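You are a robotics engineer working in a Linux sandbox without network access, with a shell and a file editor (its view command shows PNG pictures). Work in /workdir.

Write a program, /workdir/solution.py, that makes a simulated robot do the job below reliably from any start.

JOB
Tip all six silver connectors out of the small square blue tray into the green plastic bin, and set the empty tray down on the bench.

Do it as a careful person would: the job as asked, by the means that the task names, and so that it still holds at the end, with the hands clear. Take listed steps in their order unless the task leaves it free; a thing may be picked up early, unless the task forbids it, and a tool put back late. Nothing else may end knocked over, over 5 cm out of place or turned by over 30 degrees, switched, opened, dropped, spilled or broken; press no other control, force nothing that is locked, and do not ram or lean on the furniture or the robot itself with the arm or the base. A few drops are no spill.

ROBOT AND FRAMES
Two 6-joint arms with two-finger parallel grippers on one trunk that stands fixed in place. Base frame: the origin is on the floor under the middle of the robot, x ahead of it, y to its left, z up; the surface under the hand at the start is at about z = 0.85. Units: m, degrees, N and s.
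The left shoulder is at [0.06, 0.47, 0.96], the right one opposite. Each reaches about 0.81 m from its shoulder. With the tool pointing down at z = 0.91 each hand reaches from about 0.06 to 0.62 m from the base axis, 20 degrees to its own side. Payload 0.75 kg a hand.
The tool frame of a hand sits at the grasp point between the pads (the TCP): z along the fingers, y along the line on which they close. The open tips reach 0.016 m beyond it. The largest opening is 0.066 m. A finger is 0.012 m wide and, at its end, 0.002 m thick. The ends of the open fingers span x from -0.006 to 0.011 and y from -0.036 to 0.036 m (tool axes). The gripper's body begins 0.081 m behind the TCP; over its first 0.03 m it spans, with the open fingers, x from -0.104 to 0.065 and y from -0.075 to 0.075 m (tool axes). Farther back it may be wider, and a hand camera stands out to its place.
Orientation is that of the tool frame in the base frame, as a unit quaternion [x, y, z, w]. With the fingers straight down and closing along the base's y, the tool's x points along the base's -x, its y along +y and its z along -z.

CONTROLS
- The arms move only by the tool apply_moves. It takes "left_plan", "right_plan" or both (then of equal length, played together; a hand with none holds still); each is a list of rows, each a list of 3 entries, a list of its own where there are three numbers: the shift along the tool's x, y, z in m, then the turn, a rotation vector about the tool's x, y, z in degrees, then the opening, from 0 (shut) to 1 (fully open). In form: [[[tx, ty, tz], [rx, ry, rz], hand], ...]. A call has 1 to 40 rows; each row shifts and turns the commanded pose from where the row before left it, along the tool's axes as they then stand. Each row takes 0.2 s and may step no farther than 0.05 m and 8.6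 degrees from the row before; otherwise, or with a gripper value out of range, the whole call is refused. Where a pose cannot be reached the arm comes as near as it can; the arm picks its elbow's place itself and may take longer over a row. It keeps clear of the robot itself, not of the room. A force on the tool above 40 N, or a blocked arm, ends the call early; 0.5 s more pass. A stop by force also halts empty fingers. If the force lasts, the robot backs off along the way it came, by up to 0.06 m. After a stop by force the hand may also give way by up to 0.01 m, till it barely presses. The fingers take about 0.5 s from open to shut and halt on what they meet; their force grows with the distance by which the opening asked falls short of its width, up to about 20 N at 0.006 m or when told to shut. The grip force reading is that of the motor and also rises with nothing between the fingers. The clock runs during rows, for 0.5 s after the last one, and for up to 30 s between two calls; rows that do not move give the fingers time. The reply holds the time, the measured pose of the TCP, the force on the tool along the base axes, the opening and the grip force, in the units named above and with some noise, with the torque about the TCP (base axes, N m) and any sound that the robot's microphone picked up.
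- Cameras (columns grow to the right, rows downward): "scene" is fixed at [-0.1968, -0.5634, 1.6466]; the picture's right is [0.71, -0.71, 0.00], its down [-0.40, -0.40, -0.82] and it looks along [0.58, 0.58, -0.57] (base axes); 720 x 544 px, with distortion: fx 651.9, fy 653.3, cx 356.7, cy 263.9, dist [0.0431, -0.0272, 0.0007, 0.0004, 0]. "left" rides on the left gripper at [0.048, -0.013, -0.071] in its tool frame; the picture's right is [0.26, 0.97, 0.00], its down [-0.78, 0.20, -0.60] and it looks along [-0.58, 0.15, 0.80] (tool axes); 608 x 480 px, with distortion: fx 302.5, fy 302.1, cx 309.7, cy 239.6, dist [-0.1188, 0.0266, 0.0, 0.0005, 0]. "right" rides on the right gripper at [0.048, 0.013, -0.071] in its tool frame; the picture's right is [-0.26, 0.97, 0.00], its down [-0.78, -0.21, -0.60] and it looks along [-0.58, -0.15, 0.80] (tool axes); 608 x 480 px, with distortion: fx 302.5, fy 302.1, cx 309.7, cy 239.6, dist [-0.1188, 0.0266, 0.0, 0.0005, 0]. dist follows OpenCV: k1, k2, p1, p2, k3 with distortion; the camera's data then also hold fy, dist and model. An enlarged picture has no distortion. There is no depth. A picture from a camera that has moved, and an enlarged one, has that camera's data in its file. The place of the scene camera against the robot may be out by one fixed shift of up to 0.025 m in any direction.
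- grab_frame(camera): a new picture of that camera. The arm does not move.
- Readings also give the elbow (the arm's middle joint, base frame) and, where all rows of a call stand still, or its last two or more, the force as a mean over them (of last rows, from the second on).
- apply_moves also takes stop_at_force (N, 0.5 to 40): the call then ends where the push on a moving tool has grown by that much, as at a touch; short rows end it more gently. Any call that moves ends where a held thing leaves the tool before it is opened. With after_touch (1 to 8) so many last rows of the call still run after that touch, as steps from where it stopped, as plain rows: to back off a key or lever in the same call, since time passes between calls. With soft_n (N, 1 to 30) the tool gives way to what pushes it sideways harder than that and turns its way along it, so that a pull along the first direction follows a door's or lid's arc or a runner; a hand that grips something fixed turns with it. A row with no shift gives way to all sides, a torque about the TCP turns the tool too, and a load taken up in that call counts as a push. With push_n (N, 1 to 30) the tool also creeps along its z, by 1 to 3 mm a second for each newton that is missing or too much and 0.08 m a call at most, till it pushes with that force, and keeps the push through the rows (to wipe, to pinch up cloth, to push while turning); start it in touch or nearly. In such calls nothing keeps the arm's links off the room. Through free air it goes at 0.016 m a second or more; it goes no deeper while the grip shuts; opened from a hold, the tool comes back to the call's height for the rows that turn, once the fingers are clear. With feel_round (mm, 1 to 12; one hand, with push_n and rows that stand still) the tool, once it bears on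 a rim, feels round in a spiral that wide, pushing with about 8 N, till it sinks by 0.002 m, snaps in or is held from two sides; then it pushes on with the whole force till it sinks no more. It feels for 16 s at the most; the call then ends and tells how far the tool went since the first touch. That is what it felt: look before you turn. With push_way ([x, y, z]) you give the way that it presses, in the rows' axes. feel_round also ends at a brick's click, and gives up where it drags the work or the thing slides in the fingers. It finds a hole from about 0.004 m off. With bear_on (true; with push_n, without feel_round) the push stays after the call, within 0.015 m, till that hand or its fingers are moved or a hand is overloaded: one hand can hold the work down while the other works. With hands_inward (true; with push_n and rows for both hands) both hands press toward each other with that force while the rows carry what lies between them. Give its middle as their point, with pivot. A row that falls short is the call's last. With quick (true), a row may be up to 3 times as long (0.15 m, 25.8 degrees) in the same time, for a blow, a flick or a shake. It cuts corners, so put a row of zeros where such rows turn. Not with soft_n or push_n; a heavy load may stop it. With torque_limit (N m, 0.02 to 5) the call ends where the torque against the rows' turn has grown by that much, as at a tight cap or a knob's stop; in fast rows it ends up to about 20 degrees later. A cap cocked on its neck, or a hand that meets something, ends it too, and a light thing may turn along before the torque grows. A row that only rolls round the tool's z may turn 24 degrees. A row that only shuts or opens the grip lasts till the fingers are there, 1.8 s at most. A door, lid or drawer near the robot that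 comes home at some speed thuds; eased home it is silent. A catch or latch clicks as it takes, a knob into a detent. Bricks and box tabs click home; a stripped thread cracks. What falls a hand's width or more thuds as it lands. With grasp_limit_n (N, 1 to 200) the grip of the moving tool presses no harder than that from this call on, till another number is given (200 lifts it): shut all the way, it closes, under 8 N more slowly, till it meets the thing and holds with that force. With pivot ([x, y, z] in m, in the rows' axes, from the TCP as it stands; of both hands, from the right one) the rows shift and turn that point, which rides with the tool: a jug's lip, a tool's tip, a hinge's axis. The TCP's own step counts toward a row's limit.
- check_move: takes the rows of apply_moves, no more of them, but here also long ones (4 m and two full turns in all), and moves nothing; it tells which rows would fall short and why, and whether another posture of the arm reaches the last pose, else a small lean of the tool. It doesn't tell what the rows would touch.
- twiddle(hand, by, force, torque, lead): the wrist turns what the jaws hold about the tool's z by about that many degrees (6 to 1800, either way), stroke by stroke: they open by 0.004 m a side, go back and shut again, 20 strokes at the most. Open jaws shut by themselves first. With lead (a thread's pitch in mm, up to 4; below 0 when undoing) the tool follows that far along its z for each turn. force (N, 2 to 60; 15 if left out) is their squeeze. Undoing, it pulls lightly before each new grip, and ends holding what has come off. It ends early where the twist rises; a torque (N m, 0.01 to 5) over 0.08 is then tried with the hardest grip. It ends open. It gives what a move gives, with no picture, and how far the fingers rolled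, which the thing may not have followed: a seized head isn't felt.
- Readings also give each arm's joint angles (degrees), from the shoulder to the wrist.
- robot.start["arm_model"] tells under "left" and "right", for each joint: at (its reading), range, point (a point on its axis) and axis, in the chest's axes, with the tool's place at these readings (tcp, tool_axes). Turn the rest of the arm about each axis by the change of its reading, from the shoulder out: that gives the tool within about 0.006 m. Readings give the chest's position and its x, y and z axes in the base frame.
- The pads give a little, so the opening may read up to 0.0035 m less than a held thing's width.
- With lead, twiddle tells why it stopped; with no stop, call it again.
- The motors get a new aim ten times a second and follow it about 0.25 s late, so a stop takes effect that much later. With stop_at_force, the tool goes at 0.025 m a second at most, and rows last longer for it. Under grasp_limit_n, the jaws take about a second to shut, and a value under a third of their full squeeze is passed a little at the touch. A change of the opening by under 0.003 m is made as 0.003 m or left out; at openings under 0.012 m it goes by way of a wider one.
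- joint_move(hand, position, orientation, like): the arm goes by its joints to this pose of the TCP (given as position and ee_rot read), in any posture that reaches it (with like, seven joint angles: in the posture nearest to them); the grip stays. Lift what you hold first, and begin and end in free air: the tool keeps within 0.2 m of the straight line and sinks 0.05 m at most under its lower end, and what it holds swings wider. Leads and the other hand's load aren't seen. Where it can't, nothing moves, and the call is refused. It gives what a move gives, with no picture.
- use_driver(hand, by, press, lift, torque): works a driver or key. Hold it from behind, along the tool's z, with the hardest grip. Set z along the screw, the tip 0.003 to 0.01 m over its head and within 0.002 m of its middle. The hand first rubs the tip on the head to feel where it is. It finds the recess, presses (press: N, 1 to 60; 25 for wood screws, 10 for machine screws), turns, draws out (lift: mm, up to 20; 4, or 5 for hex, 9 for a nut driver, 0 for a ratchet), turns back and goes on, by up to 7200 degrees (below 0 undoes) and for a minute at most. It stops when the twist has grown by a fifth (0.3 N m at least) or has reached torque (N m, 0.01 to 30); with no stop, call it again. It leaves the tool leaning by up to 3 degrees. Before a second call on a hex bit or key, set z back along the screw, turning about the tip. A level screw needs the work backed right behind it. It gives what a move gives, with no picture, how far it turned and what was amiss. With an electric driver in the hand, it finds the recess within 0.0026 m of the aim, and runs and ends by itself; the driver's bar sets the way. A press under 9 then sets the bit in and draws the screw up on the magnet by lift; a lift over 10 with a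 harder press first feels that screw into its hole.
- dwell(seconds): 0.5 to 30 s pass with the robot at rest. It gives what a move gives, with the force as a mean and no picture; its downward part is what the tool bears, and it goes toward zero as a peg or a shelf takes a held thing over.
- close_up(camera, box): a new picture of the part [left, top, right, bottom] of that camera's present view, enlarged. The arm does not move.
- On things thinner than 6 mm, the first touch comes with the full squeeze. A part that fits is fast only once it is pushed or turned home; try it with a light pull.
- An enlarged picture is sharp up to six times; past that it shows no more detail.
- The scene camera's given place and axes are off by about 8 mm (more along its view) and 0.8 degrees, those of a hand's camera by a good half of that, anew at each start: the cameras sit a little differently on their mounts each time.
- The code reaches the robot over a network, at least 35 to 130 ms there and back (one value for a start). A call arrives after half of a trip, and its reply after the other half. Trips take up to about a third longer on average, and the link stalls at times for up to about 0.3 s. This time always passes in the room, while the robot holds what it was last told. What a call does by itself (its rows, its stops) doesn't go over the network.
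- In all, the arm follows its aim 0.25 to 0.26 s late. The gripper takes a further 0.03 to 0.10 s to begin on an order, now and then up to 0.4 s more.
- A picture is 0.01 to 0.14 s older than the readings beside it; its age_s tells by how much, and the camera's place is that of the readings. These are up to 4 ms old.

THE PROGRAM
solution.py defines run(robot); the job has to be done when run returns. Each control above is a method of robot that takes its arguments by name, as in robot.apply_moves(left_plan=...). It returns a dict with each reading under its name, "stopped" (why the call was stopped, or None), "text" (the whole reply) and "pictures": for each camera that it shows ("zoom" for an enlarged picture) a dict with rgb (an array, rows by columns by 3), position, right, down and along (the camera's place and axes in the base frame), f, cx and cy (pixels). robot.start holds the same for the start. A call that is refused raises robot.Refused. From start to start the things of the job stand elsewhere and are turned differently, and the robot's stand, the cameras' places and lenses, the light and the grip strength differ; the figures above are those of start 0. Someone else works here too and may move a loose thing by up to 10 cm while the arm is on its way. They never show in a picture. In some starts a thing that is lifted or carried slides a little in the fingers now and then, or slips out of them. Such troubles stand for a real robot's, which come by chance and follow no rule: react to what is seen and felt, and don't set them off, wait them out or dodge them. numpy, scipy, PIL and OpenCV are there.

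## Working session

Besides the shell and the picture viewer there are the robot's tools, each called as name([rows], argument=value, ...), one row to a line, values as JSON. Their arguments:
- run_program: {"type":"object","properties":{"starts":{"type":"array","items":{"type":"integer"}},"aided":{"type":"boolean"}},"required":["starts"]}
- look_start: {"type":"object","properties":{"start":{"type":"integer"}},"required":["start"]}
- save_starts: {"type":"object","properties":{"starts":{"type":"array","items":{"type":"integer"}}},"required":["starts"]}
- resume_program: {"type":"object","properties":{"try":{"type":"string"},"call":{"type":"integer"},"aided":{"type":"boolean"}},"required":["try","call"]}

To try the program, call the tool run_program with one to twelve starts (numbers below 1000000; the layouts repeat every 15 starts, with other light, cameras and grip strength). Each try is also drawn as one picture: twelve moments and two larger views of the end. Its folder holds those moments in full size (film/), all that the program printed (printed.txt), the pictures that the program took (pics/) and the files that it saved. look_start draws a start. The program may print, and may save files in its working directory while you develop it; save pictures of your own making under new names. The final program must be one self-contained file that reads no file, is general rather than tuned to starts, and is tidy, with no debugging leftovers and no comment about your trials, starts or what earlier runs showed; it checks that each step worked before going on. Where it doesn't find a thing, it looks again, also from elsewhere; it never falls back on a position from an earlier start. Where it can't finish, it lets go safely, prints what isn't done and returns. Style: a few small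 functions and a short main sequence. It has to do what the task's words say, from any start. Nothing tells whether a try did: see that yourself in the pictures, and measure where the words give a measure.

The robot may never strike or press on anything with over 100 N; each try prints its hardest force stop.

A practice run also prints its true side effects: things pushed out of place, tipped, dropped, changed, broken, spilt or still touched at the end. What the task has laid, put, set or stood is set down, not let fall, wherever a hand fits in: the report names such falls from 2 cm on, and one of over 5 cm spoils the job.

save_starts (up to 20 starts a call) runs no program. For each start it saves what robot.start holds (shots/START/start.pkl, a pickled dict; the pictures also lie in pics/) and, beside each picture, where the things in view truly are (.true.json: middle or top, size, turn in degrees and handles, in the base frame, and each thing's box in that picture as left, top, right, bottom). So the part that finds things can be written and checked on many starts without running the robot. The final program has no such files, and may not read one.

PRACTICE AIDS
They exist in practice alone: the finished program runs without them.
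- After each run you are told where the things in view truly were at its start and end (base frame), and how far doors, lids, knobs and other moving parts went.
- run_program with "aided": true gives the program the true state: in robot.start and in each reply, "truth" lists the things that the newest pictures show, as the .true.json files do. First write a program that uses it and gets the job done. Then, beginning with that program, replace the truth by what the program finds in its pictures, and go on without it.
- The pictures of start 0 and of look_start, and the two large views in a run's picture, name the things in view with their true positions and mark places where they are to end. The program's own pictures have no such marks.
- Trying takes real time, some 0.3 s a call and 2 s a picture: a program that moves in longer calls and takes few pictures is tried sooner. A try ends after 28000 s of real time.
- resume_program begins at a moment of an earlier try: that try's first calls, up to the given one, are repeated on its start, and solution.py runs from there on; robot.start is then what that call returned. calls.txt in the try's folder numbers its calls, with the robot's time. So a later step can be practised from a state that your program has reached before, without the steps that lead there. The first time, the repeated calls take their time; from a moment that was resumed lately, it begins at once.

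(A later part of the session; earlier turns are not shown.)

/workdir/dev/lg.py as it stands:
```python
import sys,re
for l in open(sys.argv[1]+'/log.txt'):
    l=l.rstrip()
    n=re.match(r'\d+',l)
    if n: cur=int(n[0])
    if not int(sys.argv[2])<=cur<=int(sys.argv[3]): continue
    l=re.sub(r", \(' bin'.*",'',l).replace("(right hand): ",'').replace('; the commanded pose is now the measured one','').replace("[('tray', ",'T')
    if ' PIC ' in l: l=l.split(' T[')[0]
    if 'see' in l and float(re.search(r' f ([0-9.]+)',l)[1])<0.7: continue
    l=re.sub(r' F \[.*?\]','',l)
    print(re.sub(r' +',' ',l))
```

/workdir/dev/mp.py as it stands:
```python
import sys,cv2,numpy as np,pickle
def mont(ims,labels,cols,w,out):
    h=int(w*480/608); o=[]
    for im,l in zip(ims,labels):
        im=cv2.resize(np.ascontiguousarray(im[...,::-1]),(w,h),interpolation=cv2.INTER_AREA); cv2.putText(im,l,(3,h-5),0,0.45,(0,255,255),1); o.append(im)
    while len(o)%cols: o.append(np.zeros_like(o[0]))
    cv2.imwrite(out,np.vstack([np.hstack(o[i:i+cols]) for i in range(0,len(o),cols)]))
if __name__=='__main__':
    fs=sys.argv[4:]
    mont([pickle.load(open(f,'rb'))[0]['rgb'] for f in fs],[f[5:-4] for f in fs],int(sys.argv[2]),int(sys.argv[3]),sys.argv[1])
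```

```bash
cd /workdir && cat runs/024_start72/printed.txt; python dev/lg.py runs/024_start72 17 220 | cut -c1-170 | grep -v "see tray" | head -230
```

```text
Trying again: stopped in row 8 (right hand): the held thing left the tool; the commanded pose is now the measured one
Trying again: the connector is no longer where it was
Trying again: the connector is no longer where it was
Trying again: the connector is no longer where it was
Trying again: the connector is no longer where it was
Trying again: the connector is no longer where it was
Not done: 1 of the 6 connectors are not seen in the bin
17 18.6 r pinch 6 [0.3501, -0.142, 0.8734] trail [2 0 8] o 0.0185 T[0.35, -0.1, 0.858], -180.0, 0)
18 20.0 r grip 3 [0.3512, -0.1418, 0.8738] trail [3 0 8] o 0.0023 T[0.35, -0.099, 0.858], -180.0, 0)
19 22.6 r lift 10 [0.3517, -0.1407, 1.0306] trail [ 1 1 -18] o 0.0021 T[0.346, -0.095, 1.01], -179.0, 2)
20 PIC right lift
21 PIC left moved
 see bin [0.2934 0.207 0.8538] yaw 14.8 lean [-0.8 0.4] e 1.00 f 0.98 b 0.01
 path D 0.710 nose 8 back [0, 0, 0, 0, 0, 0, 0, 0, 0, 0, 0, 0, 0]
22 25.7 r carry_to_bin 11 [0.3624, 0.0252, 1.0424] trail [ -6 -97 -4] o 0.0 stopped in row 8 the held thing left the tool thud, thud T[0.41, -0.072, 0.858], -142.0, 0)
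23 27.1 r grip 3 [0.363, 0.0251, 1.0432] trail [1 0 1] o 0.0181 T[0.41, -0.072, 0.858], -142.0, 0)
24 29.8 r find 10 [0.3139, -0.114, 1.0478] trail [ 0 -1 5] o 0.0655 T[0.41, -0.072, 0.858], -142.0, 0)
25 PIC right find
26 31.5 r find 2 [0.359, -0.097, 1.0465] trail [-2 -1 6] o 0.0655 T[0.41, -0.072, 0.858], -142.0, 0)
27 PIC right find
28 34.1 r pinch 8 [0.2856, -0.1005, 0.9404] trail [4 0 1] o 0.0655 T[0.41, -0.072, 0.858], -142.0, 0)
29 PIC right pinch
30 36.3 r pinch 6 [0.3243, -0.0562, 0.9207] trail [ 0 -3 5] o 0.0178 T[0.41, -0.072, 0.858], -142.0, 0)
31 PIC right pinch
32 37.7 r pinch 3 [0.3434, -0.0387, 0.8981] trail [ 0 -2 6] o 0.0178 T[0.41, -0.072, 0.858], -142.0, 0)
33 PIC right pinch
34 38.9 r pinch 2 [0.3536, -0.0317, 0.891] trail [ 0 -2 7] o 0.0178 T[0.41, -0.072, 0.858], -142.0, 0)
35 PIC right pinch
36 40.9 r pinch 6 [0.3699, -0.0154, 0.8715] trail [ 2 2 15] o 0.0178 T[0.41, -0.072, 0.858], -142.0, 0)
37 42.3 r grip 3 [0.371, -0.0146, 0.8716] trail [ 3 3 15] o 0.0021 T[0.409, -0.068, 0.858], -142.0, 0)
38 44.9 r lift 10 [0.3717, -0.0134, 1.0289] trail [ 1 1 -18] o 0.0021 T[0.406, -0.063, 1.014], -140.0, 1)
39 PIC right lift
40 PIC left moved
 see bin [0.2942 0.2068 0.8537] yaw 14.7 lean [-0.7 0.4] e 1.00 f 0.98 b 0.01
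 path D 0.710 nose 12 back [0, 0, 0, 0, 0, 0, 0, 0, 0, 0, 0, 0, 0]
41 48.3 r carry_to_bin 12 [0.1817, 0.1848, 1.0461] trail [ 2 -2 0] o 0.0021 T[0.239, 0.184, 1.036], -84.0, 0)
42 PIC left moved
 see bin [0.2941 0.2065 0.8536] yaw 14.7 lean [-0.7 0.4] e 0.99 f 0.83 b 0.01
 path D 0.710 nose 12 back [0, 0, 0, 0, 0, 0, 0, 0, 0, 0, 0, 0, 0]
43 56.7 r tip_out 38 [0.3253, 0.1525, 1.1384] trail [-3 2 1] o 0.0021 thud, thud T[0.314, 0.17, 1.104], -126.0, 119)
44 57.9 r grip 3 [0.3255, 0.1524, 1.1387] trail [-3 2 1] o 0.0021 T[0.314, 0.17, 1.105], -126.0, 119)
45 63.5 r tip_out 25 [0.1805, 0.1878, 1.0613] trail [ 1 1 -5] o 0.0021 T[0.237, 0.187, 1.05], -84.0, 0)
46 66.5 r set_down 12 [0.3716, -0.0093, 1.0356] trail [ 1 5 -11] o 0.0021 T[0.406, -0.059, 1.02], -140.0, 1)
47 PIC left moved
 see bin [0.2946 0.2056 0.8536] yaw 14.6 lean [-0.7 0.4] e 1.00 f 0.98 b 0.01
48 69.2 r set_down 9 [0.372, -0.012, 0.9129] trail [ 1 3 11] o 0.0021 T[0.409, -0.065, 0.898], -142.0, 2)
49 71.1 r set_down 7 [0.3715, -0.0135, 0.8716] trail [ 2 4 14] o 0.0021 T[0.409, -0.067, 0.858], -142.0, 0)
50 73.4 r grip 3 [0.3717, -0.0138, 0.8715] trail [ 2 4 14] o 0.0181 T[0.413, -0.072, 0.858], -142.0, 0)
51 75.2 r find 6 [0.3736, -0.0129, 1.0245] trail [ 2 1 -15] o 0.0181 T[0.413, -0.075, 0.858], -141.0, 0)
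52 77.6 r find 9 [0.3617, -0.0926, 1.0458] trail [0 2 6] o 0.0657 T[0.413, -0.075, 0.858], -141.0, 0)
53 PIC right find
54 81.0 r withdraw 12 [0.3029, -0.4707, 1.1553] trail [ 2 -1 -4] o 0.0657 T[0.413, -0.075, 0.858], -141.0, 0)
55 86.2 l count_missing 23 [0.2762, 0.2088, 1.1593] trail [-4 1 1] o 0.0659 T[0.413, -0.075, 0.858], -141.0, 0)
56 PIC left count_missing
 see bin [0.2888 0.1922 0.8533] yaw 13.8 lean [-0.2 0.3] e 1.00 f 0.98 b 0.00
 count 2
58 87.6 l count_missing 2 [0.2814, 0.2054, 1.1155] trail [ 1 -4 -3] o 0.0659 T[0.413, -0.075, 0.858], -141.0, 0)
59 PIC left count_missing
 see bin [0.2889 0.1937 0.8518] yaw 13.8 lean [-0.5 0.4] e 0.99 f 0.98 b 0.00
 count 2
61 93.2 l find 23 [0.2174, 0.2252, 1.1606] trail [-1 0 1] o 0.0659 T[0.413, -0.075, 0.858], -141.0, 0)
62 PIC left find
 see bin [0.2911 0.2014 0.8539] yaw 14.3 lean [-0.1 -0.1] e 0.96 f 0.98 b 0.00
63 95.3 l locate 5 [0.1077, 0.3391, 1.2047] trail [-1 -3 0] o 0.0659 T[0.413, -0.075, 0.858], -141.0, 0)
64 PIC left locate
 see bin [0.2933 0.206 0.8528] yaw 14.6 lean [-0.7 0.3] e 1.00 f 0.98 b 0.01
65 98.7 r spot_stray 13 [0.3253, -0.0443, 1.0466] trail [ 1 -1 7] o 0.0657 T[0.413, -0.075, 0.858], -141.0, 0)
66 PIC right spot_stray
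 stray [0.393 0.053] err [7 3 0] area 180 in tool [-116 0 191]
 stray [0.358 0.102] err [11 6 0] area 280 in tool [-136 58 191]
67 99.9 r spot_stray 2 [0.323, -0.0133, 1.0283] trail [ 2 2 -12] o 0.0657 T[0.413, -0.075, 0.858], -141.0, 0)
68 PIC right spot_stray
 stray [0.392 0.053] err [6 3 0] area 198 in tool [-68 -22 183]
 sgrip closing 135 slant 40 open 0.036
69 101.8 r pick_up 5 [0.3914, 0.0496, 1.0227] trail [ 3 0 -5] o 0.0367 T[0.413, -0.075, 0.858], -141.0, 0)
70 103.8 r pick_up 7 [0.3776, 0.0354, 0.9293] trail [ 4 0 -4] o 0.0367 T[0.413, -0.075, 0.858], -141.0, 0)
71 PIC right pick_up
 stray [0.384 0.062] err [-2 12 0] area 213 in tool [27 14 71]
72 105.0 r pick_up 2 [0.3732, 0.0479, 0.9169] trail [ 3 -3 5] o 0.0367 T[0.413, -0.075, 0.858], -141.0, 0)
73 PIC right pick_up
 stray [0.385 0.061] err [-1 11 0] area 195 in tool [26 1 57]
74 106.1 r pick_up 2 [0.3766, 0.0552, 0.8934] trail [ 2 -2 5] o 0.0367 T[0.413, -0.075, 0.858], -141.0, 0)
75 PIC right pick_up
 stray [0.382 0.062] err [-4 12 0] area 88 in tool [17 0 34]
76 107.9 r pick_up 5 [0.3787, 0.0601, 0.8708] trail [ 2 0 15] o 0.0365 T[0.413, -0.075, 0.858], -141.0, 0)
77 109.3 r grip 3 [0.3764, 0.0632, 0.8705] trail [ 0 4 14] o 0.0115 T[0.413, -0.075, 0.858], -141.0, 0)
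78 112.3 r return_stray 12 [0.4117, -0.0767, 0.9261] trail [ 1 2 -9] o 0.0113 T[0.413, -0.075, 0.858], -141.0, 0)
79 114.0 r return_stray 5 [0.4119, -0.0766, 0.896] trail [ 2 3 10] o 0.0113 T[0.413, -0.075, 0.858], -141.0, 0)
80 115.8 r grip 3 [0.413, -0.0779, 0.8955] trail [ 3 2 10] o 0.0193 T[0.413, -0.075, 0.858], -141.0, 0)
81 117.4 r find 5 [0.4142, -0.0771, 1.0267] trail [ 1 1 -13] o 0.0193 T[0.413, -0.075, 0.858], -141.0, 0)
82 119.4 r find 7 [0.3648, -0.0964, 1.0471] trail [2 0 7] o 0.0659 T[0.413, -0.075, 0.858], -141.0, 0)
83 PIC right find
84 120.8 r spot_stray 2 [0.3252, -0.0455, 1.0463] trail [ 1 -3 6] o 0.0659 T[0.413, -0.075, 0.858], -141.0, 0)
85 PIC right spot_stray
 stray [0.358 0.107] err [11 11 0] area 281 in tool [-143 61 189]
86 122.3 r spot_stray 3 [0.2882, 0.0207, 1.0273] trail [ 3 2 -13] o 0.0659 T[0.413, -0.075, 0.858], -141.0, 0)
87 PIC right spot_stray
 stray [0.355 0.105] err [8 9 0] area 298 in tool [-65 -19 190]
 sgrip closing -165 slant 40 open 0.046
88 124.5 r pick_up 7 [0.3446, 0.0831, 1.0325] trail [ 0 -1 4] o 0.046 T[0.413, -0.075, 0.858], -141.0, 0)
89 126.5 r pick_up 7 [0.3623, 0.0831, 0.9429] trail [ 1 2 10] o 0.046 T[0.413, -0.075, 0.858], -141.0, 0)
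90 PIC right pick_up
91 128.5 r grip 3 [0.3624, 0.0831, 0.9422] trail [1 2 9] o 0.054 T[0.413, -0.075, 0.858], -141.0, 0)
92 130.1 r find 4 [0.358, 0.0757, 1.0228] trail [ 4 3 -17] o 0.054 T[0.413, -0.075, 0.858], -141.0, 0)
93 132.9 r find 11 [0.363, -0.09, 1.0376] trail [ 1 4 -3] o 0.0659 T[0.413, -0.075, 0.858], -141.0, 0)
94 PIC right find
95 134.3 r spot_stray 2 [0.3259, -0.0446, 1.0418] trail [ 2 -2 2] o 0.0659 T[0.413, -0.075, 0.858], -141.0, 0)
96 PIC right spot_stray
 stray [0.356 0.106] err [ 9 10 0] area 272 in tool [-141 61 184]
97 135.8 r spot_stray 3 [0.2868, 0.0207, 1.0259] trail [ 3 2 -14] o 0.0659 T[0.413, -0.075, 0.858], -141.0, 0)
98 PIC right spot_stray
99 137.6 r spot_stray 5 [0.3717, -0.1105, 1.039] trail [ 1 2 -1] o 0.0659 T[0.413, -0.075, 0.858], -141.0, 0)
100 PIC right spot_stray
101 139.4 r spot_stray 5 [0.2772, 0.0104, 1.045] trail [ 1 -3 5] o 0.0659 T[0.413, -0.075, 0.858], -141.0, 0)
102 PIC right spot_stray
 stray [0.354 0.105] err [7 9 0] area 290 in tool [-85 -25 205]
 stray [0.269 0.092] err [ 3 12 0] area 292 in tool [-36 45 196]
103 140.5 r spot_stray 1 [0.2822, 0.0199, 1.0263] trail [ 0 3 -14] o 0.0659 T[0.413, -0.075, 0.858], -141.0, 0)
104 PIC right spot_stray
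 stray [0.353 0.105] err [6 9 0] area 290 in tool [-66 -23 190]
 sgrip closing 180 slant 40 open 0.047
105 142.7 r pick_up 6 [0.3517, 0.0991, 1.0325] trail [-1 -1 4] o 0.047 T[0.413, -0.075, 0.858], -141.0, 0)
106 144.7 r pick_up 7 [0.3531, 0.0819, 0.9183] trail [ 0 2 -15] o 0.047 T[0.413, -0.075, 0.858], -141.0, 0)
107 PIC right pick_up
108 146.3 r grip 3 [0.3532, 0.0811, 0.9169] trail [ 0 1 -16] o 0.055 T[0.413, -0.075, 0.858], -141.0, 0)
109 147.7 r find 4 [0.3553, 0.0827, 1.032] trail [ 2 2 -8] o 0.055 T[0.413, -0.075, 0.858], -141.0, 0)
110 150.1 r find 9 [0.3625, -0.0893, 1.0324] trail [ 2 5 -8] o 0.0659 T[0.413, -0.075, 0.858], -141.0, 0)
111 PIC right find
112 151.9 r spot_stray 4 [0.2777, 0.0136, 1.0345] trail [ 2 0 -5] o 0.0659 T[0.413, -0.075, 0.858], -141.0, 0)
113 PIC right spot_stray
 stray [0.353 0.104] err [6 8 0] area 290 in tool [-86 -26 193]
 stray [0.269 0.091] err [ 3 11 0] area 298 in tool [-38 44 185]
114 152.9 r spot_stray 1 [0.2807, 0.0201, 1.0272] trail [ 0 4 -13] o 0.0659 T[0.413, -0.075, 0.858], -141.0, 0)
115 PIC right spot_stray
 stray [0.353 0.104] err [6 8 0] area 291 in tool [-65 -26 190]
 sgrip closing 180 slant 40 open 0.047
116 154.9 r pick_up 6 [0.3515, 0.0977, 1.0321] trail [-1 -1 4] o 0.047 T[0.413, -0.075, 0.858], -141.0, 0)
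117 156.9 r pick_up 7 [0.3533, 0.08, 0.9178] trail [ 1 1 -15] o 0.047 T[0.413, -0.075, 0.858], -141.0, 0)
118 PIC right pick_up
119 158.3 r grip 3 [0.3533, 0.0795, 0.9168] trail [ 1 0 -16] o 0.055 T[0.413, -0.075, 0.858], -141.0, 0)
120 159.7 r find 4 [0.3562, 0.0808, 1.0283] trail [ 3 1 -12] o 0.055 T[0.413, -0.075, 0.858], -141.0, 0)
121 162.1 r find 9 [0.3631, -0.0888, 1.0279] trail [ 3 6 -12] o 0.0659 T[0.413, -0.075, 0.858], -141.0, 0)
122 PIC right find
123 163.9 r spot_stray 4 [0.2774, 0.0127, 1.0333] trail [ 1 -1 -7] o 0.0659 T[0.413, -0.075, 0.858], -141.0, 0)
124 PIC right spot_stray
 stray [0.354 0.106] err [ 7 10 0] area 286 in tool [-89 -26 192]
 stray [0.269 0.093] err [ 3 13 0] area 298 in tool [-40 44 184]
125 165.2 r spot_stray 2 [0.2201, 0.0247, 1.0455] trail [3 0 6] o 0.0659 T[0.413, -0.075, 0.858], -141.0, 0)
126 PIC right spot_stray
 stray [0.27 0.091] err [ 4 11 0] area 264 in tool [-61 -22 196]
 sgrip closing 180 slant 40 open 0.046
127 167.2 r pick_up 6 [0.2706, 0.0882, 1.0136] trail [ 1 3 -14] o 0.046 T[0.413, -0.075, 0.858], -141.0, 0)
128 169.2 r pick_up 7 [0.2707, 0.0663, 0.928] trail [ 1 1 -5] o 0.046 T[0.413, -0.075, 0.858], -141.0, 0)
129 PIC right pick_up
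 stray [0.259 0.087] err [-7 7 0] area 345 in tool [29 11 68]
130 170.4 r pick_up 2 [0.2635, 0.0706, 0.9197] trail [5 0 7] o 0.046 T[0.413, -0.075, 0.858], -141.0, 0)
131 PIC right pick_up
 stray [0.259 0.087] err [-7 7 0] area 325 in tool [30 5 58]
132 171.6 r pick_up 2 [0.2591, 0.0753, 0.8942] trail [ 5 -1 8] o 0.046 T[0.413, -0.075, 0.858], -141.0, 0)
133 PIC right pick_up
 stray [0.26 0.085] err [-6 5 0] area 260 in tool [17 -1 34]
134 173.3 r pick_up 5 [0.2605, 0.0813, 0.8676] trail [ 5 1 14] o 0.046 T[0.413, -0.075, 0.858], -141.0, 0)
135 174.7 r grip 3 [0.2576, 0.0824, 0.8675] trail [ 2 2 14] o 0.0283 T[0.413, -0.075, 0.858], -141.0, 0)
136 178.1 r return_stray 14 [0.3984, -0.0562, 0.9232] trail [ 1 2 -11] o 0.0281 T[0.413, -0.075, 0.858], -141.0, 0)
137 179.9 r return_stray 5 [0.3998, -0.055, 0.8979] trail [ 3 4 11] o 0.0281 T[0.413, -0.075, 0.858], -141.0, 0)
138 181.8 r grip 3 [0.3993, -0.0555, 0.897] trail [ 2 3 10] o 0.0361 T[0.413, -0.075, 0.858], -141.0, 0)
139 183.3 r find 5 [0.402, -0.0526, 1.0259] trail [ 3 3 -14] o 0.0361 T[0.413, -0.075, 0.858], -141.0, 0)
140 185.7 r find 9 [0.3636, -0.0933, 1.0473] trail [3 0 7] o 0.0659 T[0.413, -0.075, 0.858], -141.0, 0)
141 PIC right find
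142 187.6 r spot_stray 4 [0.2782, 0.0112, 1.0376] trail [ 2 -2 -2] o 0.0659 T[0.413, -0.075, 0.858], -141.0, 0)
143 PIC right spot_stray
144 190.1 r spot_stray 8 [0.4229, -0.1823, 1.0495] trail [1 2 6] o 0.0659 T[0.413, -0.075, 0.858], -141.0, 0)
145 PIC right spot_stray
146 192.1 r spot_stray 6 [0.265, -0.0577, 1.0502] trail [ 3 -1 6] o 0.0659 T[0.413, -0.075, 0.858], -141.0, 0)
147 PIC right spot_stray
 stray [ 0.331 -0.044] err [3 6 0] area 291 in tool [-75 -50 184]
148 193.2 r spot_stray 1 [0.293, -0.0592, 1.0534] trail [1 0 6] o 0.0659 T[0.413, -0.075, 0.858], -141.0, 0)
149 PIC right spot_stray
 stray [ 0.33 -0.044] err [2 6 0] area 276 in tool [-64 -22 189]
 sgrip closing 75 slant 40 open 0.046
150 196.7 r pick_up 13 [0.3273, -0.0429, 1.034] trail [2 0 6] o 0.046 T[0.413, -0.075, 0.858], -141.0, 0)
151 198.7 r pick_up 7 [0.3098, -0.0366, 0.9434] trail [ 4 1 10] o 0.046 T[0.413, -0.075, 0.858], -141.0, 0)
152 PIC right pick_up
 stray [ 0.334 -0.039] err [ 6 11 0] area 435 in tool [37 3 82]
153 200.1 r pick_up 3 [0.3174, -0.0337, 0.9084] trail [ 2 3 11] o 0.046 T[0.413, -0.075, 0.858], -141.0, 0)
154 PIC right pick_up
 stray [ 0.346 -0.039] err [18 11 0] area 541 in tool [11 2 58]
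155 201.3 r pick_up 2 [0.3277, -0.0368, 0.8896] trail [1 0 8] o 0.046 T[0.413, -0.075, 0.858], -141.0, 0)
156 PIC right pick_up
 stray [ 0.344 -0.044] err [16 6 0] area 431 in tool [ 8 -3 37]
157 203.1 r pick_up 5 [0.3324, -0.035, 0.8745] trail [ 2 6 21] o 0.0443 T[0.413, -0.074, 0.858], -141.0, 0)
158 204.4 r grip 3 [0.3332, -0.0323, 0.8741] trail [ 3 9 20] o 0.0275 T[0.418, -0.067, 0.858], -146.0, 0)
159 206.7 r return_stray 8 [0.3885, -0.0823, 0.9253] trail [ 2 3 -9] o 0.0273 T[0.418, -0.067, 0.858], -146.0, 0)
160 208.3 r return_stray 5 [0.3887, -0.0825, 0.8963] trail [ 3 4 11] o 0.0273 T[0.418, -0.067, 0.858], -146.0, 0)
161 209.7 r grip 3 [0.3889, -0.0832, 0.8935] trail [3 3 8] o 0.0353 T[0.418, -0.067, 0.858], -146.0, 0)
162 211.3 r find 5 [0.3916, -0.0808, 1.0267] trail [ 3 2 -13] o 0.0353 T[0.418, -0.067, 0.858], -146.0, 0)
163 214.5 r find 12 [0.3609, -0.0921, 1.0473] trail [1 1 7] o 0.0659 T[0.418, -0.067, 0.858], -146.0, 0)
164 PIC right find
165 216.0 r spot_stray 3 [0.2668, -0.0559, 1.0461] trail [5 1 2] o 0.0659 T[0.418, -0.067, 0.858], -146.0, 0)
166 PIC right spot_stray
167 217.7 r spot_stray 4 [0.3775, -0.0328, 1.0289] trail [ 2 4 -11] o 0.0659 T[0.418, -0.067, 0.858], -146.0, 0)
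168 PIC right spot_stray
169 219.3 r spot_stray 4 [0.3059, -0.1347, 1.0385] trail [ 6 6 -5] o 0.0659 T[0.418, -0.067, 0.858], -146.0, 0)
170 PIC right spot_stray
171 220.9 r spot_stray 4 [0.4265, -0.0948, 1.0462] trail [-2 0 6] o 0.0659 T[0.418, -0.067, 0.858], -146.0, 0)
172 PIC right spot_stray
173 223.1 r spot_stray 7 [0.2166, -0.0016, 1.0429] trail [ 4 -1 3] o 0.0659 T[0.418, -0.067, 0.858], -146.0, 0)
174 PIC right spot_stray
 stray [0.358 0.103] err [11 7 0] area 293 in tool [-146 -93 189]
175 224.7 r spot_stray 4 [0.3366, 0.0314, 1.0458] trail [-1 -1 6] o 0.0659 T[0.418, -0.067, 0.858], -146.0, 0)
176 PIC right spot_stray
177 227.1 r spot_stray 8 [0.3454, -0.2168, 1.0401] trail [ 6 6 -4] o 0.0659 T[0.418, -0.067, 0.858], -146.0, 0)
178 PIC right spot_stray
179 228.7 r spot_stray 4 [0.4629, -0.1734, 1.0466] trail [-1 0 7] o 0.0659 T[0.418, -0.067, 0.858], -146.0, 0)
180 PIC right spot_stray
181 231.2 r pinch 7 [0.3481, -0.1757, 0.9381] trail [ 5 2 -2] o 0.0659 T[0.418, -0.067, 0.858], -146.0, 0)
182 PIC right pinch
183 233.3 r pinch 6 [0.3971, -0.1369, 0.9228] trail [2 0 7] o 0.0185 T[0.418, -0.067, 0.858], -146.0, 0)
184 PIC right pinch
185 234.8 r pinch 3 [0.4155, -0.1233, 0.8969] trail [3 1 7] o 0.0185 T[0.418, -0.067, 0.858], -146.0, 0)
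186 PIC right pinch
187 236.0 r pinch 2 [0.4245, -0.116, 0.8906] trail [2 1 8] o 0.0185 T[0.418, -0.067, 0.858], -146.0, 0)
188 PIC right pinch
189 237.9 r pinch 6 [0.4436, -0.1017, 0.8699] trail [ 5 4 15] o 0.0185 T[0.418, -0.067, 0.858], -146.0, 0)
190 239.3 r grip 3 [0.4441, -0.1016, 0.87] trail [ 5 4 15] o 0.0021 T[0.419, -0.068, 0.858], -146.0, 0)
191 241.9 r lift 10 [0.4471, -0.0999, 1.0297] trail [ 3 2 -15] o 0.0021 T[0.416, -0.064, 1.016], -144.0, 1)
192 PIC right lift
193 PIC left moved
 see bin [0.2918 0.2107 0.853 ] yaw 13.4 lean [-0.7 0.3] e 1.00 f 0.98 b 0.00
 path D 0.710 nose 12 back [0, 0, 0, 0, 0, 0, 0, 0, 0, 0, 0, 0, 0]
194 244.9 r carry_to_bin 10 [0.3725, 0.1205, 1.0485] trail [ 3 -2 2] o 0.0021 T[0.335, 0.151, 1.033], -133.0, 1)
195 PIC left moved
 see bin [0.2918 0.2106 0.8529] yaw 13.3 lean [-0.7 0.3] e 1.00 f 0.98 b 0.00
 path D 0.710 nose 12 back [0, 0, 0, 0, 0, 0, 0, 0, 0, 0, 0, 0, 0]
196 253.3 r tip_out 38 [0.232, 0.1846, 1.1376] trail [3 0 0] o 0.0021 thud, thud, thud T[0.287, 0.176, 1.094], -95.0, 120)
197 254.5 r grip 3 [0.2318, 0.1847, 1.1379] trail [2 0 1] o 0.0021 T[0.287, 0.177, 1.094], -95.0, 120)
198 260.1 r tip_out 25 [0.3687, 0.1237, 1.0711] trail [-1 1 5] o 0.0021 T[0.33, 0.153, 1.053], -133.0, 3)
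```

```bash
cd /workdir && python dev/mp.py /tmp/m.png 3 600 runs/024_start72/p087.pkl runs/024_start72/p090.pkl runs/024_start72/p098.pkl runs/024_start72/p107.pkl runs/024_start72/p118.pkl runs/024_start72/p176.pkl; cat runs/024_start80/printed.txt; python dev/lg.py runs/024_start80 17 260 | cut -c1-170 | grep -v "see tray" | grep -v PIC | grep -v " find " | grep -v " pinch "| head -150
```

```text
Trying again: stopped in row 10 (right hand): the held thing left the tool; the commanded pose is now the measured one
Trying again: the fingers did not get the connector
Trying again: stopped in row 7 (right hand): the held thing left the tool; the commanded pose is now the measured one
Done
18 20.5 r grip 3 [0.4046, -0.1461, 0.8725] trail [2 1 8] o 0.0024 T[0.4, -0.099, 0.858], -180.0, 0)
19 23.6 r lift 10 [0.4059, -0.1452, 1.0275] trail [ 1 1 -20] o 0.0 stopped in row 10 the held thing left the tool T[0.407, -0.174, 0.858], -178.0, 0)
20 25.0 r grip 3 [0.4059, -0.1452, 1.0276] trail [0 0 0] o 0.0179 T[0.407, -0.174, 0.858], -178.0, 0)
34 40.2 r grip 3 [0.4139, -0.2198, 0.8728] trail [ 3 3 11] o 0.0022 T[0.408, -0.173, 0.858], -178.0, 0)
35 42.9 r lift 10 [0.4158, -0.2181, 1.0344] trail [ 2 2 -13] o 0.0022 T[0.409, -0.169, 1.016], -177.0, 1)
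 see bin [0.3676 0.1286 0.8555] yaw 8.4 lean [ 0.1 -0.9] e 1.00 f 0.99 b 0.00
 path D 0.670 nose 0 back [0, 0, 0, 0, 0, 0, 0, 0, 0, 0, 0, 0, 0]
38 46.2 r carry_to_bin 11 [0.4317, 0.0347, 1.0474] trail [-1 -2 1] o 0.0022 T[0.399, 0.072, 1.035], -143.0, 2)
 see bin [0.3676 0.1285 0.8555] yaw 8.3 lean [ 0.1 -0.9] e 1.00 f 0.99 b 0.00
 path D 0.670 nose 0 back [0, 0, 0, 0, 0, 0, 0, 0, 0, 0, 0, 0, 0]
40 54.8 r tip_out 39 [0.3093, 0.1394, 1.108] trail [ 2 -1 -1] o 0.0022 thud, thud T[0.357, 0.117, 1.068], -106.0, 119)
41 56.0 r grip 3 [0.3092, 0.1396, 1.1082] trail [ 1 -1 -1] o 0.0022 T[0.357, 0.117, 1.068], -106.0, 119)
42 61.7 r tip_out 25 [0.436, 0.0409, 1.0438] trail [ 4 4 -22] o 0.0022 T[0.404, 0.079, 1.034], -143.0, 3)
43 64.5 r set_down 11 [0.4155, -0.2143, 1.0405] trail [ 2 6 -7] o 0.0022 T[0.41, -0.165, 1.026], -177.0, 1)
 see bin [0.3671 0.1284 0.8554] yaw 8.4 lean [ 0.1 -0.9] e 1.00 f 0.98 b 0.00
45 67.2 r set_down 9 [0.4169, -0.2172, 0.9081] trail [3 3 5] o 0.0022 T[0.413, -0.17, 0.891], -178.0, 2)
46 69.2 r set_down 6 [0.4144, -0.2182, 0.8752] trail [ 4 5 11] o 0.0022 T[0.41, -0.172, 0.858], -178.0, 0)
47 70.5 r grip 3 [0.4139, -0.2183, 0.8727] trail [3 5 8] o 0.0182 T[0.41, -0.172, 0.858], -178.0, 0)
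51 78.1 r withdraw 10 [0.3024, -0.4692, 1.1525] trail [ 2 1 -6] o 0.0659 T[0.41, -0.172, 0.858], -178.0, 0)
52 83.3 l count_missing 23 [0.3523, 0.132, 1.1529] trail [-5 -1 -5] o 0.0659 T[0.41, -0.172, 0.858], -178.0, 0)
 see bin [0.3617 0.1177 0.8532] yaw 7.6 lean [ 2.6 -1. ] e 1.00 f 0.98 b 0.00
 count 2
55 84.8 l count_missing 2 [0.3566, 0.1269, 1.1068] trail [ -1 -7 -12] o 0.0659 T[0.41, -0.172, 0.858], -178.0, 0)
 see bin [0.3617 0.1197 0.8517] yaw 6.9 lean [ 2. -1.1] e 0.97 f 0.98 b 0.00
 count 2
 see bin [0.3666 0.1268 0.8534] yaw 7.7 lean [-0. -0.1] e 0.99 f 0.98 b 0.00
60 92.4 l locate 5 [0.1812, 0.2557, 1.1987] trail [ 1 -6 -5] o 0.0659 T[0.41, -0.172, 0.858], -178.0, 0)
 see bin [0.3668 0.1279 0.8555] yaw 8.3 lean [ 0.2 -0.8] e 1.00 f 0.98 b 0.00
62 95.7 r spot_stray 12 [0.3619, -0.1047, 1.044] trail [ 3 -1 4] o 0.0659 T[0.41, -0.172, 0.858], -178.0, 0)
 stray [ 0.413 -0.093] err [ 1 -1 0] area 236 in tool [-73 -30 177]
 stray [ 0.447 -0.052] err [1 0 0] area 166 in tool [-126 -27 168]
 stray [0.438 0.016] err [0 1 0] area 250 in tool [-169 25 161]
64 96.7 r spot_stray 1 [0.3647, -0.1094, 1.0313] trail [ 3 5 -12] o 0.0659 T[0.41, -0.172, 0.858], -178.0, 0)
 stray [ 0.413 -0.093] err [ 1 -1 0] area 250 in tool [-64 -25 168]
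 sgrip closing 30 slant 25 open 0.027
66 101.0 r pick_up 16 [0.403, -0.1094, 1.0315] trail [2 0 3] o 0.027 T[0.41, -0.172, 0.858], -178.0, 0)
67 103.0 r pick_up 7 [0.4045, -0.0747, 0.9373] trail [2 1 4] o 0.027 T[0.41, -0.172, 0.858], -178.0, 0)
 stray [ 0.414 -0.097] err [ 2 -5 0] area 337 in tool [13 -2 83]
69 104.4 r pick_up 3 [0.4069, -0.0854, 0.8948] trail [ 0 2 -9] o 0.027 T[0.41, -0.172, 0.858], -178.0, 0)
 stray [ 0.416 -0.097] err [ 4 -5 0] area 304 in tool [ 3 3 40]
71 105.4 r pick_up 1 [0.4121, -0.0902, 0.888] trail [ -1 4 -14] o 0.027 T[0.41, -0.172, 0.858], -178.0, 0)
 stray [ 0.415 -0.097] err [ 3 -5 0] area 295 in tool [ 7 0 31]
73 107.0 r pick_up 4 [0.4151, -0.0942, 0.8694] trail [-1 4 -7] o 0.0272 T[0.41, -0.172, 0.858], -178.0, 0)
74 108.4 r grip 3 [0.4164, -0.0954, 0.8692] trail [ 0 3 -7] o 0.0138 T[0.41, -0.172, 0.858], -178.0, 0)
75 110.5 r return_stray 7 [0.4099, -0.1696, 0.9182] trail [ -1 3 -13] o 0.0138 T[0.41, -0.172, 0.858], -178.0, 0)
76 112.0 r return_stray 5 [0.4143, -0.1704, 0.891] trail [2 5 6] o 0.0138 T[0.41, -0.172, 0.858], -178.0, 0)
77 113.5 r grip 3 [0.4141, -0.1705, 0.8899] trail [2 4 5] o 0.0218 T[0.41, -0.172, 0.858], -178.0, 0)
81 120.2 r spot_stray 3 [0.3619, -0.1045, 1.0425] trail [ 3 -1 2] o 0.0659 T[0.41, -0.172, 0.858], -178.0, 0)
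 stray [ 0.446 -0.05 ] err [0 2 0] area 162 in tool [-125 -27 167]
 stray [0.438 0.018] err [0 3 0] area 253 in tool [-169 25 160]
83 121.6 r spot_stray 2 [0.3861, -0.082, 1.0387] trail [ 2 2 -1] o 0.0659 T[0.41, -0.172, 0.858], -178.0, 0)
 stray [ 0.447 -0.05 ] err [1 2 0] area 189 in tool [-64 -24 181]
 sgrip closing 120 slant 40 open 0.028
85 123.8 r pick_up 7 [0.4461, -0.0503, 1.0119] trail [ 4 3 -16] o 0.028 T[0.41, -0.172, 0.858], -178.0, 0)
86 125.8 r pick_up 7 [0.4292, -0.062, 0.9397] trail [5 1 7] o 0.028 T[0.41, -0.172, 0.858], -178.0, 0)
 stray [ 0.444 -0.047] err [-2 5 0] area 198 in tool [38 5 76]
88 127.2 r pick_up 3 [0.4305, -0.0552, 0.9075] trail [4 1 6] o 0.028 T[0.41, -0.172, 0.858], -178.0, 0)
 stray [ 0.444 -0.049] err [-2 3 0] area 177 in tool [22 -2 49]
90 128.4 r pick_up 2 [0.4324, -0.0549, 0.8898] trail [1 1 4] o 0.028 T[0.41, -0.172, 0.858], -178.0, 0)
 stray [ 0.44 -0.053] err [-6 -1 0] area 212 in tool [15 -2 30]
92 130.4 r pick_up 5 [0.4371, -0.0523, 0.8665] trail [3 4 9] o 0.0277 T[0.41, -0.172, 0.858], -178.0, 0)
93 131.8 r grip 3 [0.4368, -0.0509, 0.8665] trail [3 6 9] o 0.0134 T[0.41, -0.172, 0.858], -178.0, 0)
94 134.7 r return_stray 11 [0.3831, -0.1715, 0.9241] trail [ 1 4 -7] o 0.0133 T[0.41, -0.172, 0.858], -178.0, 0)
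95 136.5 r return_stray 6 [0.386, -0.1748, 0.8859] trail [4 3 7] o 0.0134 T[0.41, -0.172, 0.858], -178.0, 0)
96 137.9 r grip 3 [0.3857, -0.1749, 0.8852] trail [4 3 6] o 0.0214 T[0.41, -0.172, 0.858], -178.0, 0)
100 143.2 r spot_stray 3 [0.3605, -0.1062, 1.0406] trail [ 2 -2 1] o 0.0658 T[0.41, -0.172, 0.858], -178.0, 0)
 stray [0.438 0.018] err [0 3 0] area 254 in tool [-171 25 158]
102 144.7 r spot_stray 3 [0.3632, -0.0435, 1.024] trail [ 3 1 -16] o 0.0658 T[0.41, -0.172, 0.858], -178.0, 0)
 stray [0.438 0.017] err [0 2 0] area 267 in tool [-68 -23 178]
 sgrip closing -165 slant 40 open 0.041
104 147.4 r pick_up 9 [0.4323, 0.004, 1.032] trail [1 0 4] o 0.0408 T[0.41, -0.172, 0.858], -178.0, 0)
105 149.5 r pick_up 7 [0.4459, -0.0054, 0.9426] trail [ 1 2 10] o 0.0408 T[0.41, -0.172, 0.858], -178.0, 0)
 stray [0.433 0.012] err [-5 -3 0] area 365 in tool [40 8 79]
107 150.9 r pick_up 3 [0.4398, -0.003, 0.9046] trail [4 1 7] o 0.0408 T[0.41, -0.172, 0.858], -178.0, 0)
 stray [0.432 0.01 ] err [-6 -5 0] area 286 in tool [20 3 46]
109 151.9 r pick_up 1 [0.4366, -0.0002, 0.8927] trail [5 1 7] o 0.0408 T[0.41, -0.172, 0.858], -178.0, 0)
 stray [0.432 0.009] err [-6 -6 0] area 259 in tool [16 1 34]
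111 153.8 r pick_up 5 [0.4343, 0.0031, 0.8626] trail [5 1 7] o 0.0408 T[0.41, -0.172, 0.858], -178.0, 0)
112 155.2 r grip 3 [0.4343, 0.0029, 0.8611] trail [5 1 6] o 0.0 T[0.41, -0.172, 0.858], -178.0, 0)
113 156.6 r grip 3 [0.4352, 0.0034, 0.8606] trail [6 1 5] o 0.0078 T[0.41, -0.172, 0.858], -178.0, 0)
117 163.1 r spot_stray 3 [0.3585, -0.104, 1.0428] trail [0 0 3] o 0.0659 T[0.41, -0.172, 0.858], -178.0, 0)
119 164.5 r spot_stray 3 [0.3762, -0.1893, 1.0272] trail [ 4 6 -13] o 0.0659 T[0.41, -0.172, 0.858], -178.0, 0)
 stray [ 0.308 -0.199] err [ 0 -1 0] area 313 in tool [ 25 35 178]
121 166.2 r spot_stray 4 [0.2729, -0.205, 1.0408] trail [ 6 3 -7] o 0.0659 T[0.41, -0.172, 0.858], -178.0, 0)
 stray [ 0.312 -0.198] err [4 0 0] area 275 in tool [-66 -24 174]
 sgrip closing 90 slant 40 open 0.029
123 169.1 r pick_up 10 [0.3081, -0.1972, 1.0262] trail [ 1 0 -2] o 0.029 T[0.41, -0.172, 0.858], -178.0, 0)
124 171.1 r pick_up 7 [0.2887, -0.1969, 0.9381] trail [2 1 5] o 0.029 T[0.41, -0.172, 0.858], -178.0, 0)
 stray [ 0.318 -0.192] err [10 6 0] area 399 in tool [30 3 80]
126 172.4 r pick_up 3 [0.3007, -0.1941, 0.9059] trail [ 0 -1 3] o 0.029 T[0.41, -0.172, 0.858], -178.0, 0)
 stray [ 0.319 -0.194] err [11 4 0] area 329 in tool [17 1 49]
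128 173.4 r pick_up 1 [0.3088, -0.1911, 0.8957] trail [1 2 5] o 0.029 T[0.41, -0.172, 0.858], -178.0, 0)
 stray [ 0.318 -0.194] err [10 4 0] area 328 in tool [18 -3 36]
130 175.2 r pick_up 5 [0.314, -0.1902, 0.8701] trail [ 3 6 14] o 0.0275 T[0.41, -0.172, 0.858], -178.0, 0)
131 176.6 r grip 3 [0.3138, -0.1875, 0.8702] trail [ 3 8 14] o 0.0138 T[0.41, -0.172, 0.858], -178.0, 0)
132 179.4 r return_stray 11 [0.4263, -0.1461, 0.9349] trail [-2 0 4] o 0.0138 T[0.41, -0.172, 0.858], -178.0, 0)
133 181.4 r return_stray 7 [0.4311, -0.143, 0.8752] trail [1 4 7] o 0.0138 T[0.41, -0.172, 0.858], -178.0, 0)
134 182.8 r grip 3 [0.4307, -0.1437, 0.873] trail [1 3 5] o 0.0218 T[0.41, -0.172, 0.858], -178.0, 0)
138 188.4 r spot_stray 1 [0.3743, -0.1908, 1.0309] trail [ 2 5 -9] o 0.0659 T[0.409, -0.174, 0.858], -178.0, 0)
140 190.2 r spot_stray 5 [0.3205, -0.051, 1.0423] trail [ 2 -1 2] o 0.0659 T[0.409, -0.174, 0.858], -178.0, 0)
 stray [0.434 0.034] err [3 3 0] area 252 in tool [-117 -46 197]
142 191.5 r spot_stray 2 [0.3557, -0.0326, 1.044] trail [-1 -2 4] o 0.0659 T[0.409, -0.174, 0.858], -178.0, 0)
 stray [0.432 0.033] err [1 2 0] area 291 in tool [-63 -23 202]
 sgrip closing -165 slant 40 open 0.043
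144 194.2 r pick_up 9 [0.42, 0.0169, 1.0309] trail [-1 1 3] o 0.043 T[0.409, -0.174, 0.858], -178.0, 0)
145 196.2 r pick_up 7 [0.4395, 0.0116, 0.9405] trail [1 3 7] o 0.043 T[0.409, -0.174, 0.858], -178.0, 0)
 stray [0.426 0.028] err [-5 -3 0] area 342 in tool [40 9 77]
147 197.6 r pick_up 3 [0.4313, 0.0123, 0.9075] trail [2 2 7] o 0.043 T[0.409, -0.174, 0.858], -178.0, 0)
 stray [0.425 0.026] err [-6 -5 0] area 280 in tool [22 2 48]
149 198.7 r pick_up 2 [0.4286, 0.0153, 0.892] trail [2 1 7] o 0.043 T[0.409, -0.174, 0.858], -178.0, 0)
 stray [0.425 0.025] err [-6 -6 0] area 252 in tool [15 -1 34]
151 200.6 r pick_up 5 [0.4291, 0.0188, 0.8627] trail [4 1 8] o 0.043 T[0.409, -0.174, 0.858], -178.0, 0)
152 202.0 r grip 3 [0.4299, 0.019, 0.8609] trail [4 1 6] o 0.0094 T[0.409, -0.174, 0.858], -178.0, 0)
153 205.2 r return_stray 13 [0.388, -0.1519, 0.919] trail [ 3 3 -12] o 0.0093 T[0.409, -0.174, 0.858], -178.0, 0)
154 206.8 r return_stray 5 [0.3874, -0.1533, 0.8901] trail [4 5 6] o 0.0093 T[0.409, -0.174, 0.858], -178.0, 0)
155 208.2 r grip 3 [0.3873, -0.1532, 0.8896] trail [4 5 5] o 0.0173 T[0.409, -0.174, 0.858], -178.0, 0)
168 223.7 r grip 3 [0.4169, -0.2182, 0.8722] trail [ 4 5 12] o 0.0022 T[0.409, -0.172, 0.858], -178.0, 0)
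169 226.5 r lift 10 [0.4154, -0.22, 0.9697] trail [ -1 -2 -77] o 0.0 stopped in row 7 the held thing left the tool T[0.406, -0.187, 0.858], -179.0, 0)
170 227.9 r grip 3 [0.4154, -0.22, 0.9696] trail [0 0 0] o 0.0179 T[0.406, -0.187, 0.858], -179.0, 0)
183 243.1 r grip 3 [0.4128, -0.2317, 0.8726] trail [ 2 3 10] o 0.0022 T[0.407, -0.185, 0.858], -178.0, 0)
184 245.7 r lift 10 [0.411, -0.2316, 1.0328] trail [ -2 0 -15] o 0.0022 T[0.404, -0.182, 1.018], -177.0, 1)
 see bin [0.3641 0.1515 0.8546] yaw 14.3 lean [ 0.2 -0.8] e 0.86 f 0.96 b 0.01
 see bin [0.3623 0.1505 0.8537] yaw 14.5 lean [ 0.5 -0.3] e 0.98 f 0.98 b 0.00
189 249.7 l locate 5 [0.176, 0.2725, 1.1966] trail [ 3 -8 -7] o 0.0659 T[0.404, -0.182, 1.02], -177.0, 1)
 see bin [0.3635 0.1541 0.8549] yaw 15.4 lean [-0.3 -0.5] e 1.00 f 0.98 b 0.00
 path D 0.690 nose 4 back [0, 0, 0, 0, 0, 0, 0, 0, 0, 0, 0, 0, 0]
191 253.1 r carry_to_bin 12 [0.4291, 0.0619, 1.0465] trail [-1 -1 0] o 0.0022 T[0.395, 0.099, 1.037], -141.0, 1)
 see bin [0.3636 0.154 0.8548] yaw 15.4 lean [-0.3 -0.5] e 1.00 f 0.98 b 0.01
 path D 0.690 nose 4 back [0, 0, 0, 0, 0, 0, 0, 0, 0, 0, 0, 0, 0]
193 261.5 r tip_out 38 [0.2999, 0.1563, 1.1148] trail [-2 0 -5] o 0.0022 thud, thud, thud T[0.35, 0.136, 1.076], -103.0, 119)
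194 262.7 r grip 3 [0.2998, 0.1564, 1.115] trail [-2 0 -4] o 0.0022 T[0.35, 0.136, 1.076], -103.0, 119)
195 268.5 r tip_out 25 [0.4319, 0.0667, 1.0391] trail [ 2 4 -27] o 0.0022 T[0.397, 0.102, 1.025], -141.0, 1)
196 271.8 r set_down 12 [0.4134, -0.2275, 1.0419] trail [ 1 4 -6] o 0.0022 T[0.406, -0.178, 1.023], -177.0, 2)
 see bin [0.363 0.154 0.8549] yaw 15.8 lean [-0.3 -0.5] e 1.00 f 0.98 b 0.01
198 274.4 r set_down 9 [0.4157, -0.228, 0.9098] trail [3 4 7] o 0.0022 T[0.41, -0.181, 0.891], -179.0, 4)
199 276.2 r set_down 6 [0.4139, -0.2295, 0.8763] trail [ 4 6 14] o 0.0022 T[0.407, -0.183, 0.858], -178.0, 0)
200 277.6 r grip 3 [0.4128, -0.2311, 0.8723] trail [ 3 5 10] o 0.0182 T[0.407, -0.183, 0.858], -178.0, 0)
204 285.2 r withdraw 9 [0.3009, -0.4708, 1.1507] trail [ 0 -1 -8] o 0.0659 T[0.407, -0.183, 0.858], -178.0, 0)
205 290.4 l count_missing 23 [0.3502, 0.1546, 1.1508] trail [-3 -3 -7] o 0.0659 T[0.407, -0.183, 0.858], -178.0, 0)
 see bin [0.3602 0.1458 0.854 ] yaw 14.8 lean [ 1.8 -0. ] e 0.99 f 0.97 b 0.00
 count 6
 see bin [0.3586 0.1495 0.8544] yaw 15.3 lean [ 0.3 -0.2] e 0.98 f 0.96 b 0.00
210 298.2 l locate 5 [0.1724, 0.2766, 1.1985] trail [ 3 -4 -6] o 0.0659 T[0.407, -0.183, 0.858], -178.0, 0)
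 see bin [0.363 0.1535 0.8548] yaw 16.0 lean [-0.6 -0.4] e 1.00 f 0.97 b 0.01
223 311.9 r grip 3 [0.4151, -0.2302, 0.8728] trail [ 2 1 10] o 0.0022 T[0.408, -0.184, 0.858], -178.0, 0)
224 314.5 r lift 10 [0.4147, -0.2299, 1.034] trail [ 0 0 -14] o 0.0022 T[0.406, -0.181, 1.019], -177.0, 0)
226 316.1 r set_down 4 [0.4079, -0.1528, 1.0479] trail [-3 -2 0] o 0.0022 T[0.4, -0.104, 1.033], -176.0, 1)
 see bin [0.3634 0.1533 0.8545] yaw 15.9 lean [-0.6 -0.4] e 1.00 f 0.97 b 0.01
228 318.8 r set_down 9 [0.4115, -0.1484, 0.9084] trail [1 2 6] o 0.0022 T[0.405, -0.101, 0.894], -178.0, 1)
229 320.6 r set_down 6 [0.4105, -0.1511, 0.8731] trail [1 2 9] o 0.0022 T[0.403, -0.104, 0.859], -177.0, 1)
```

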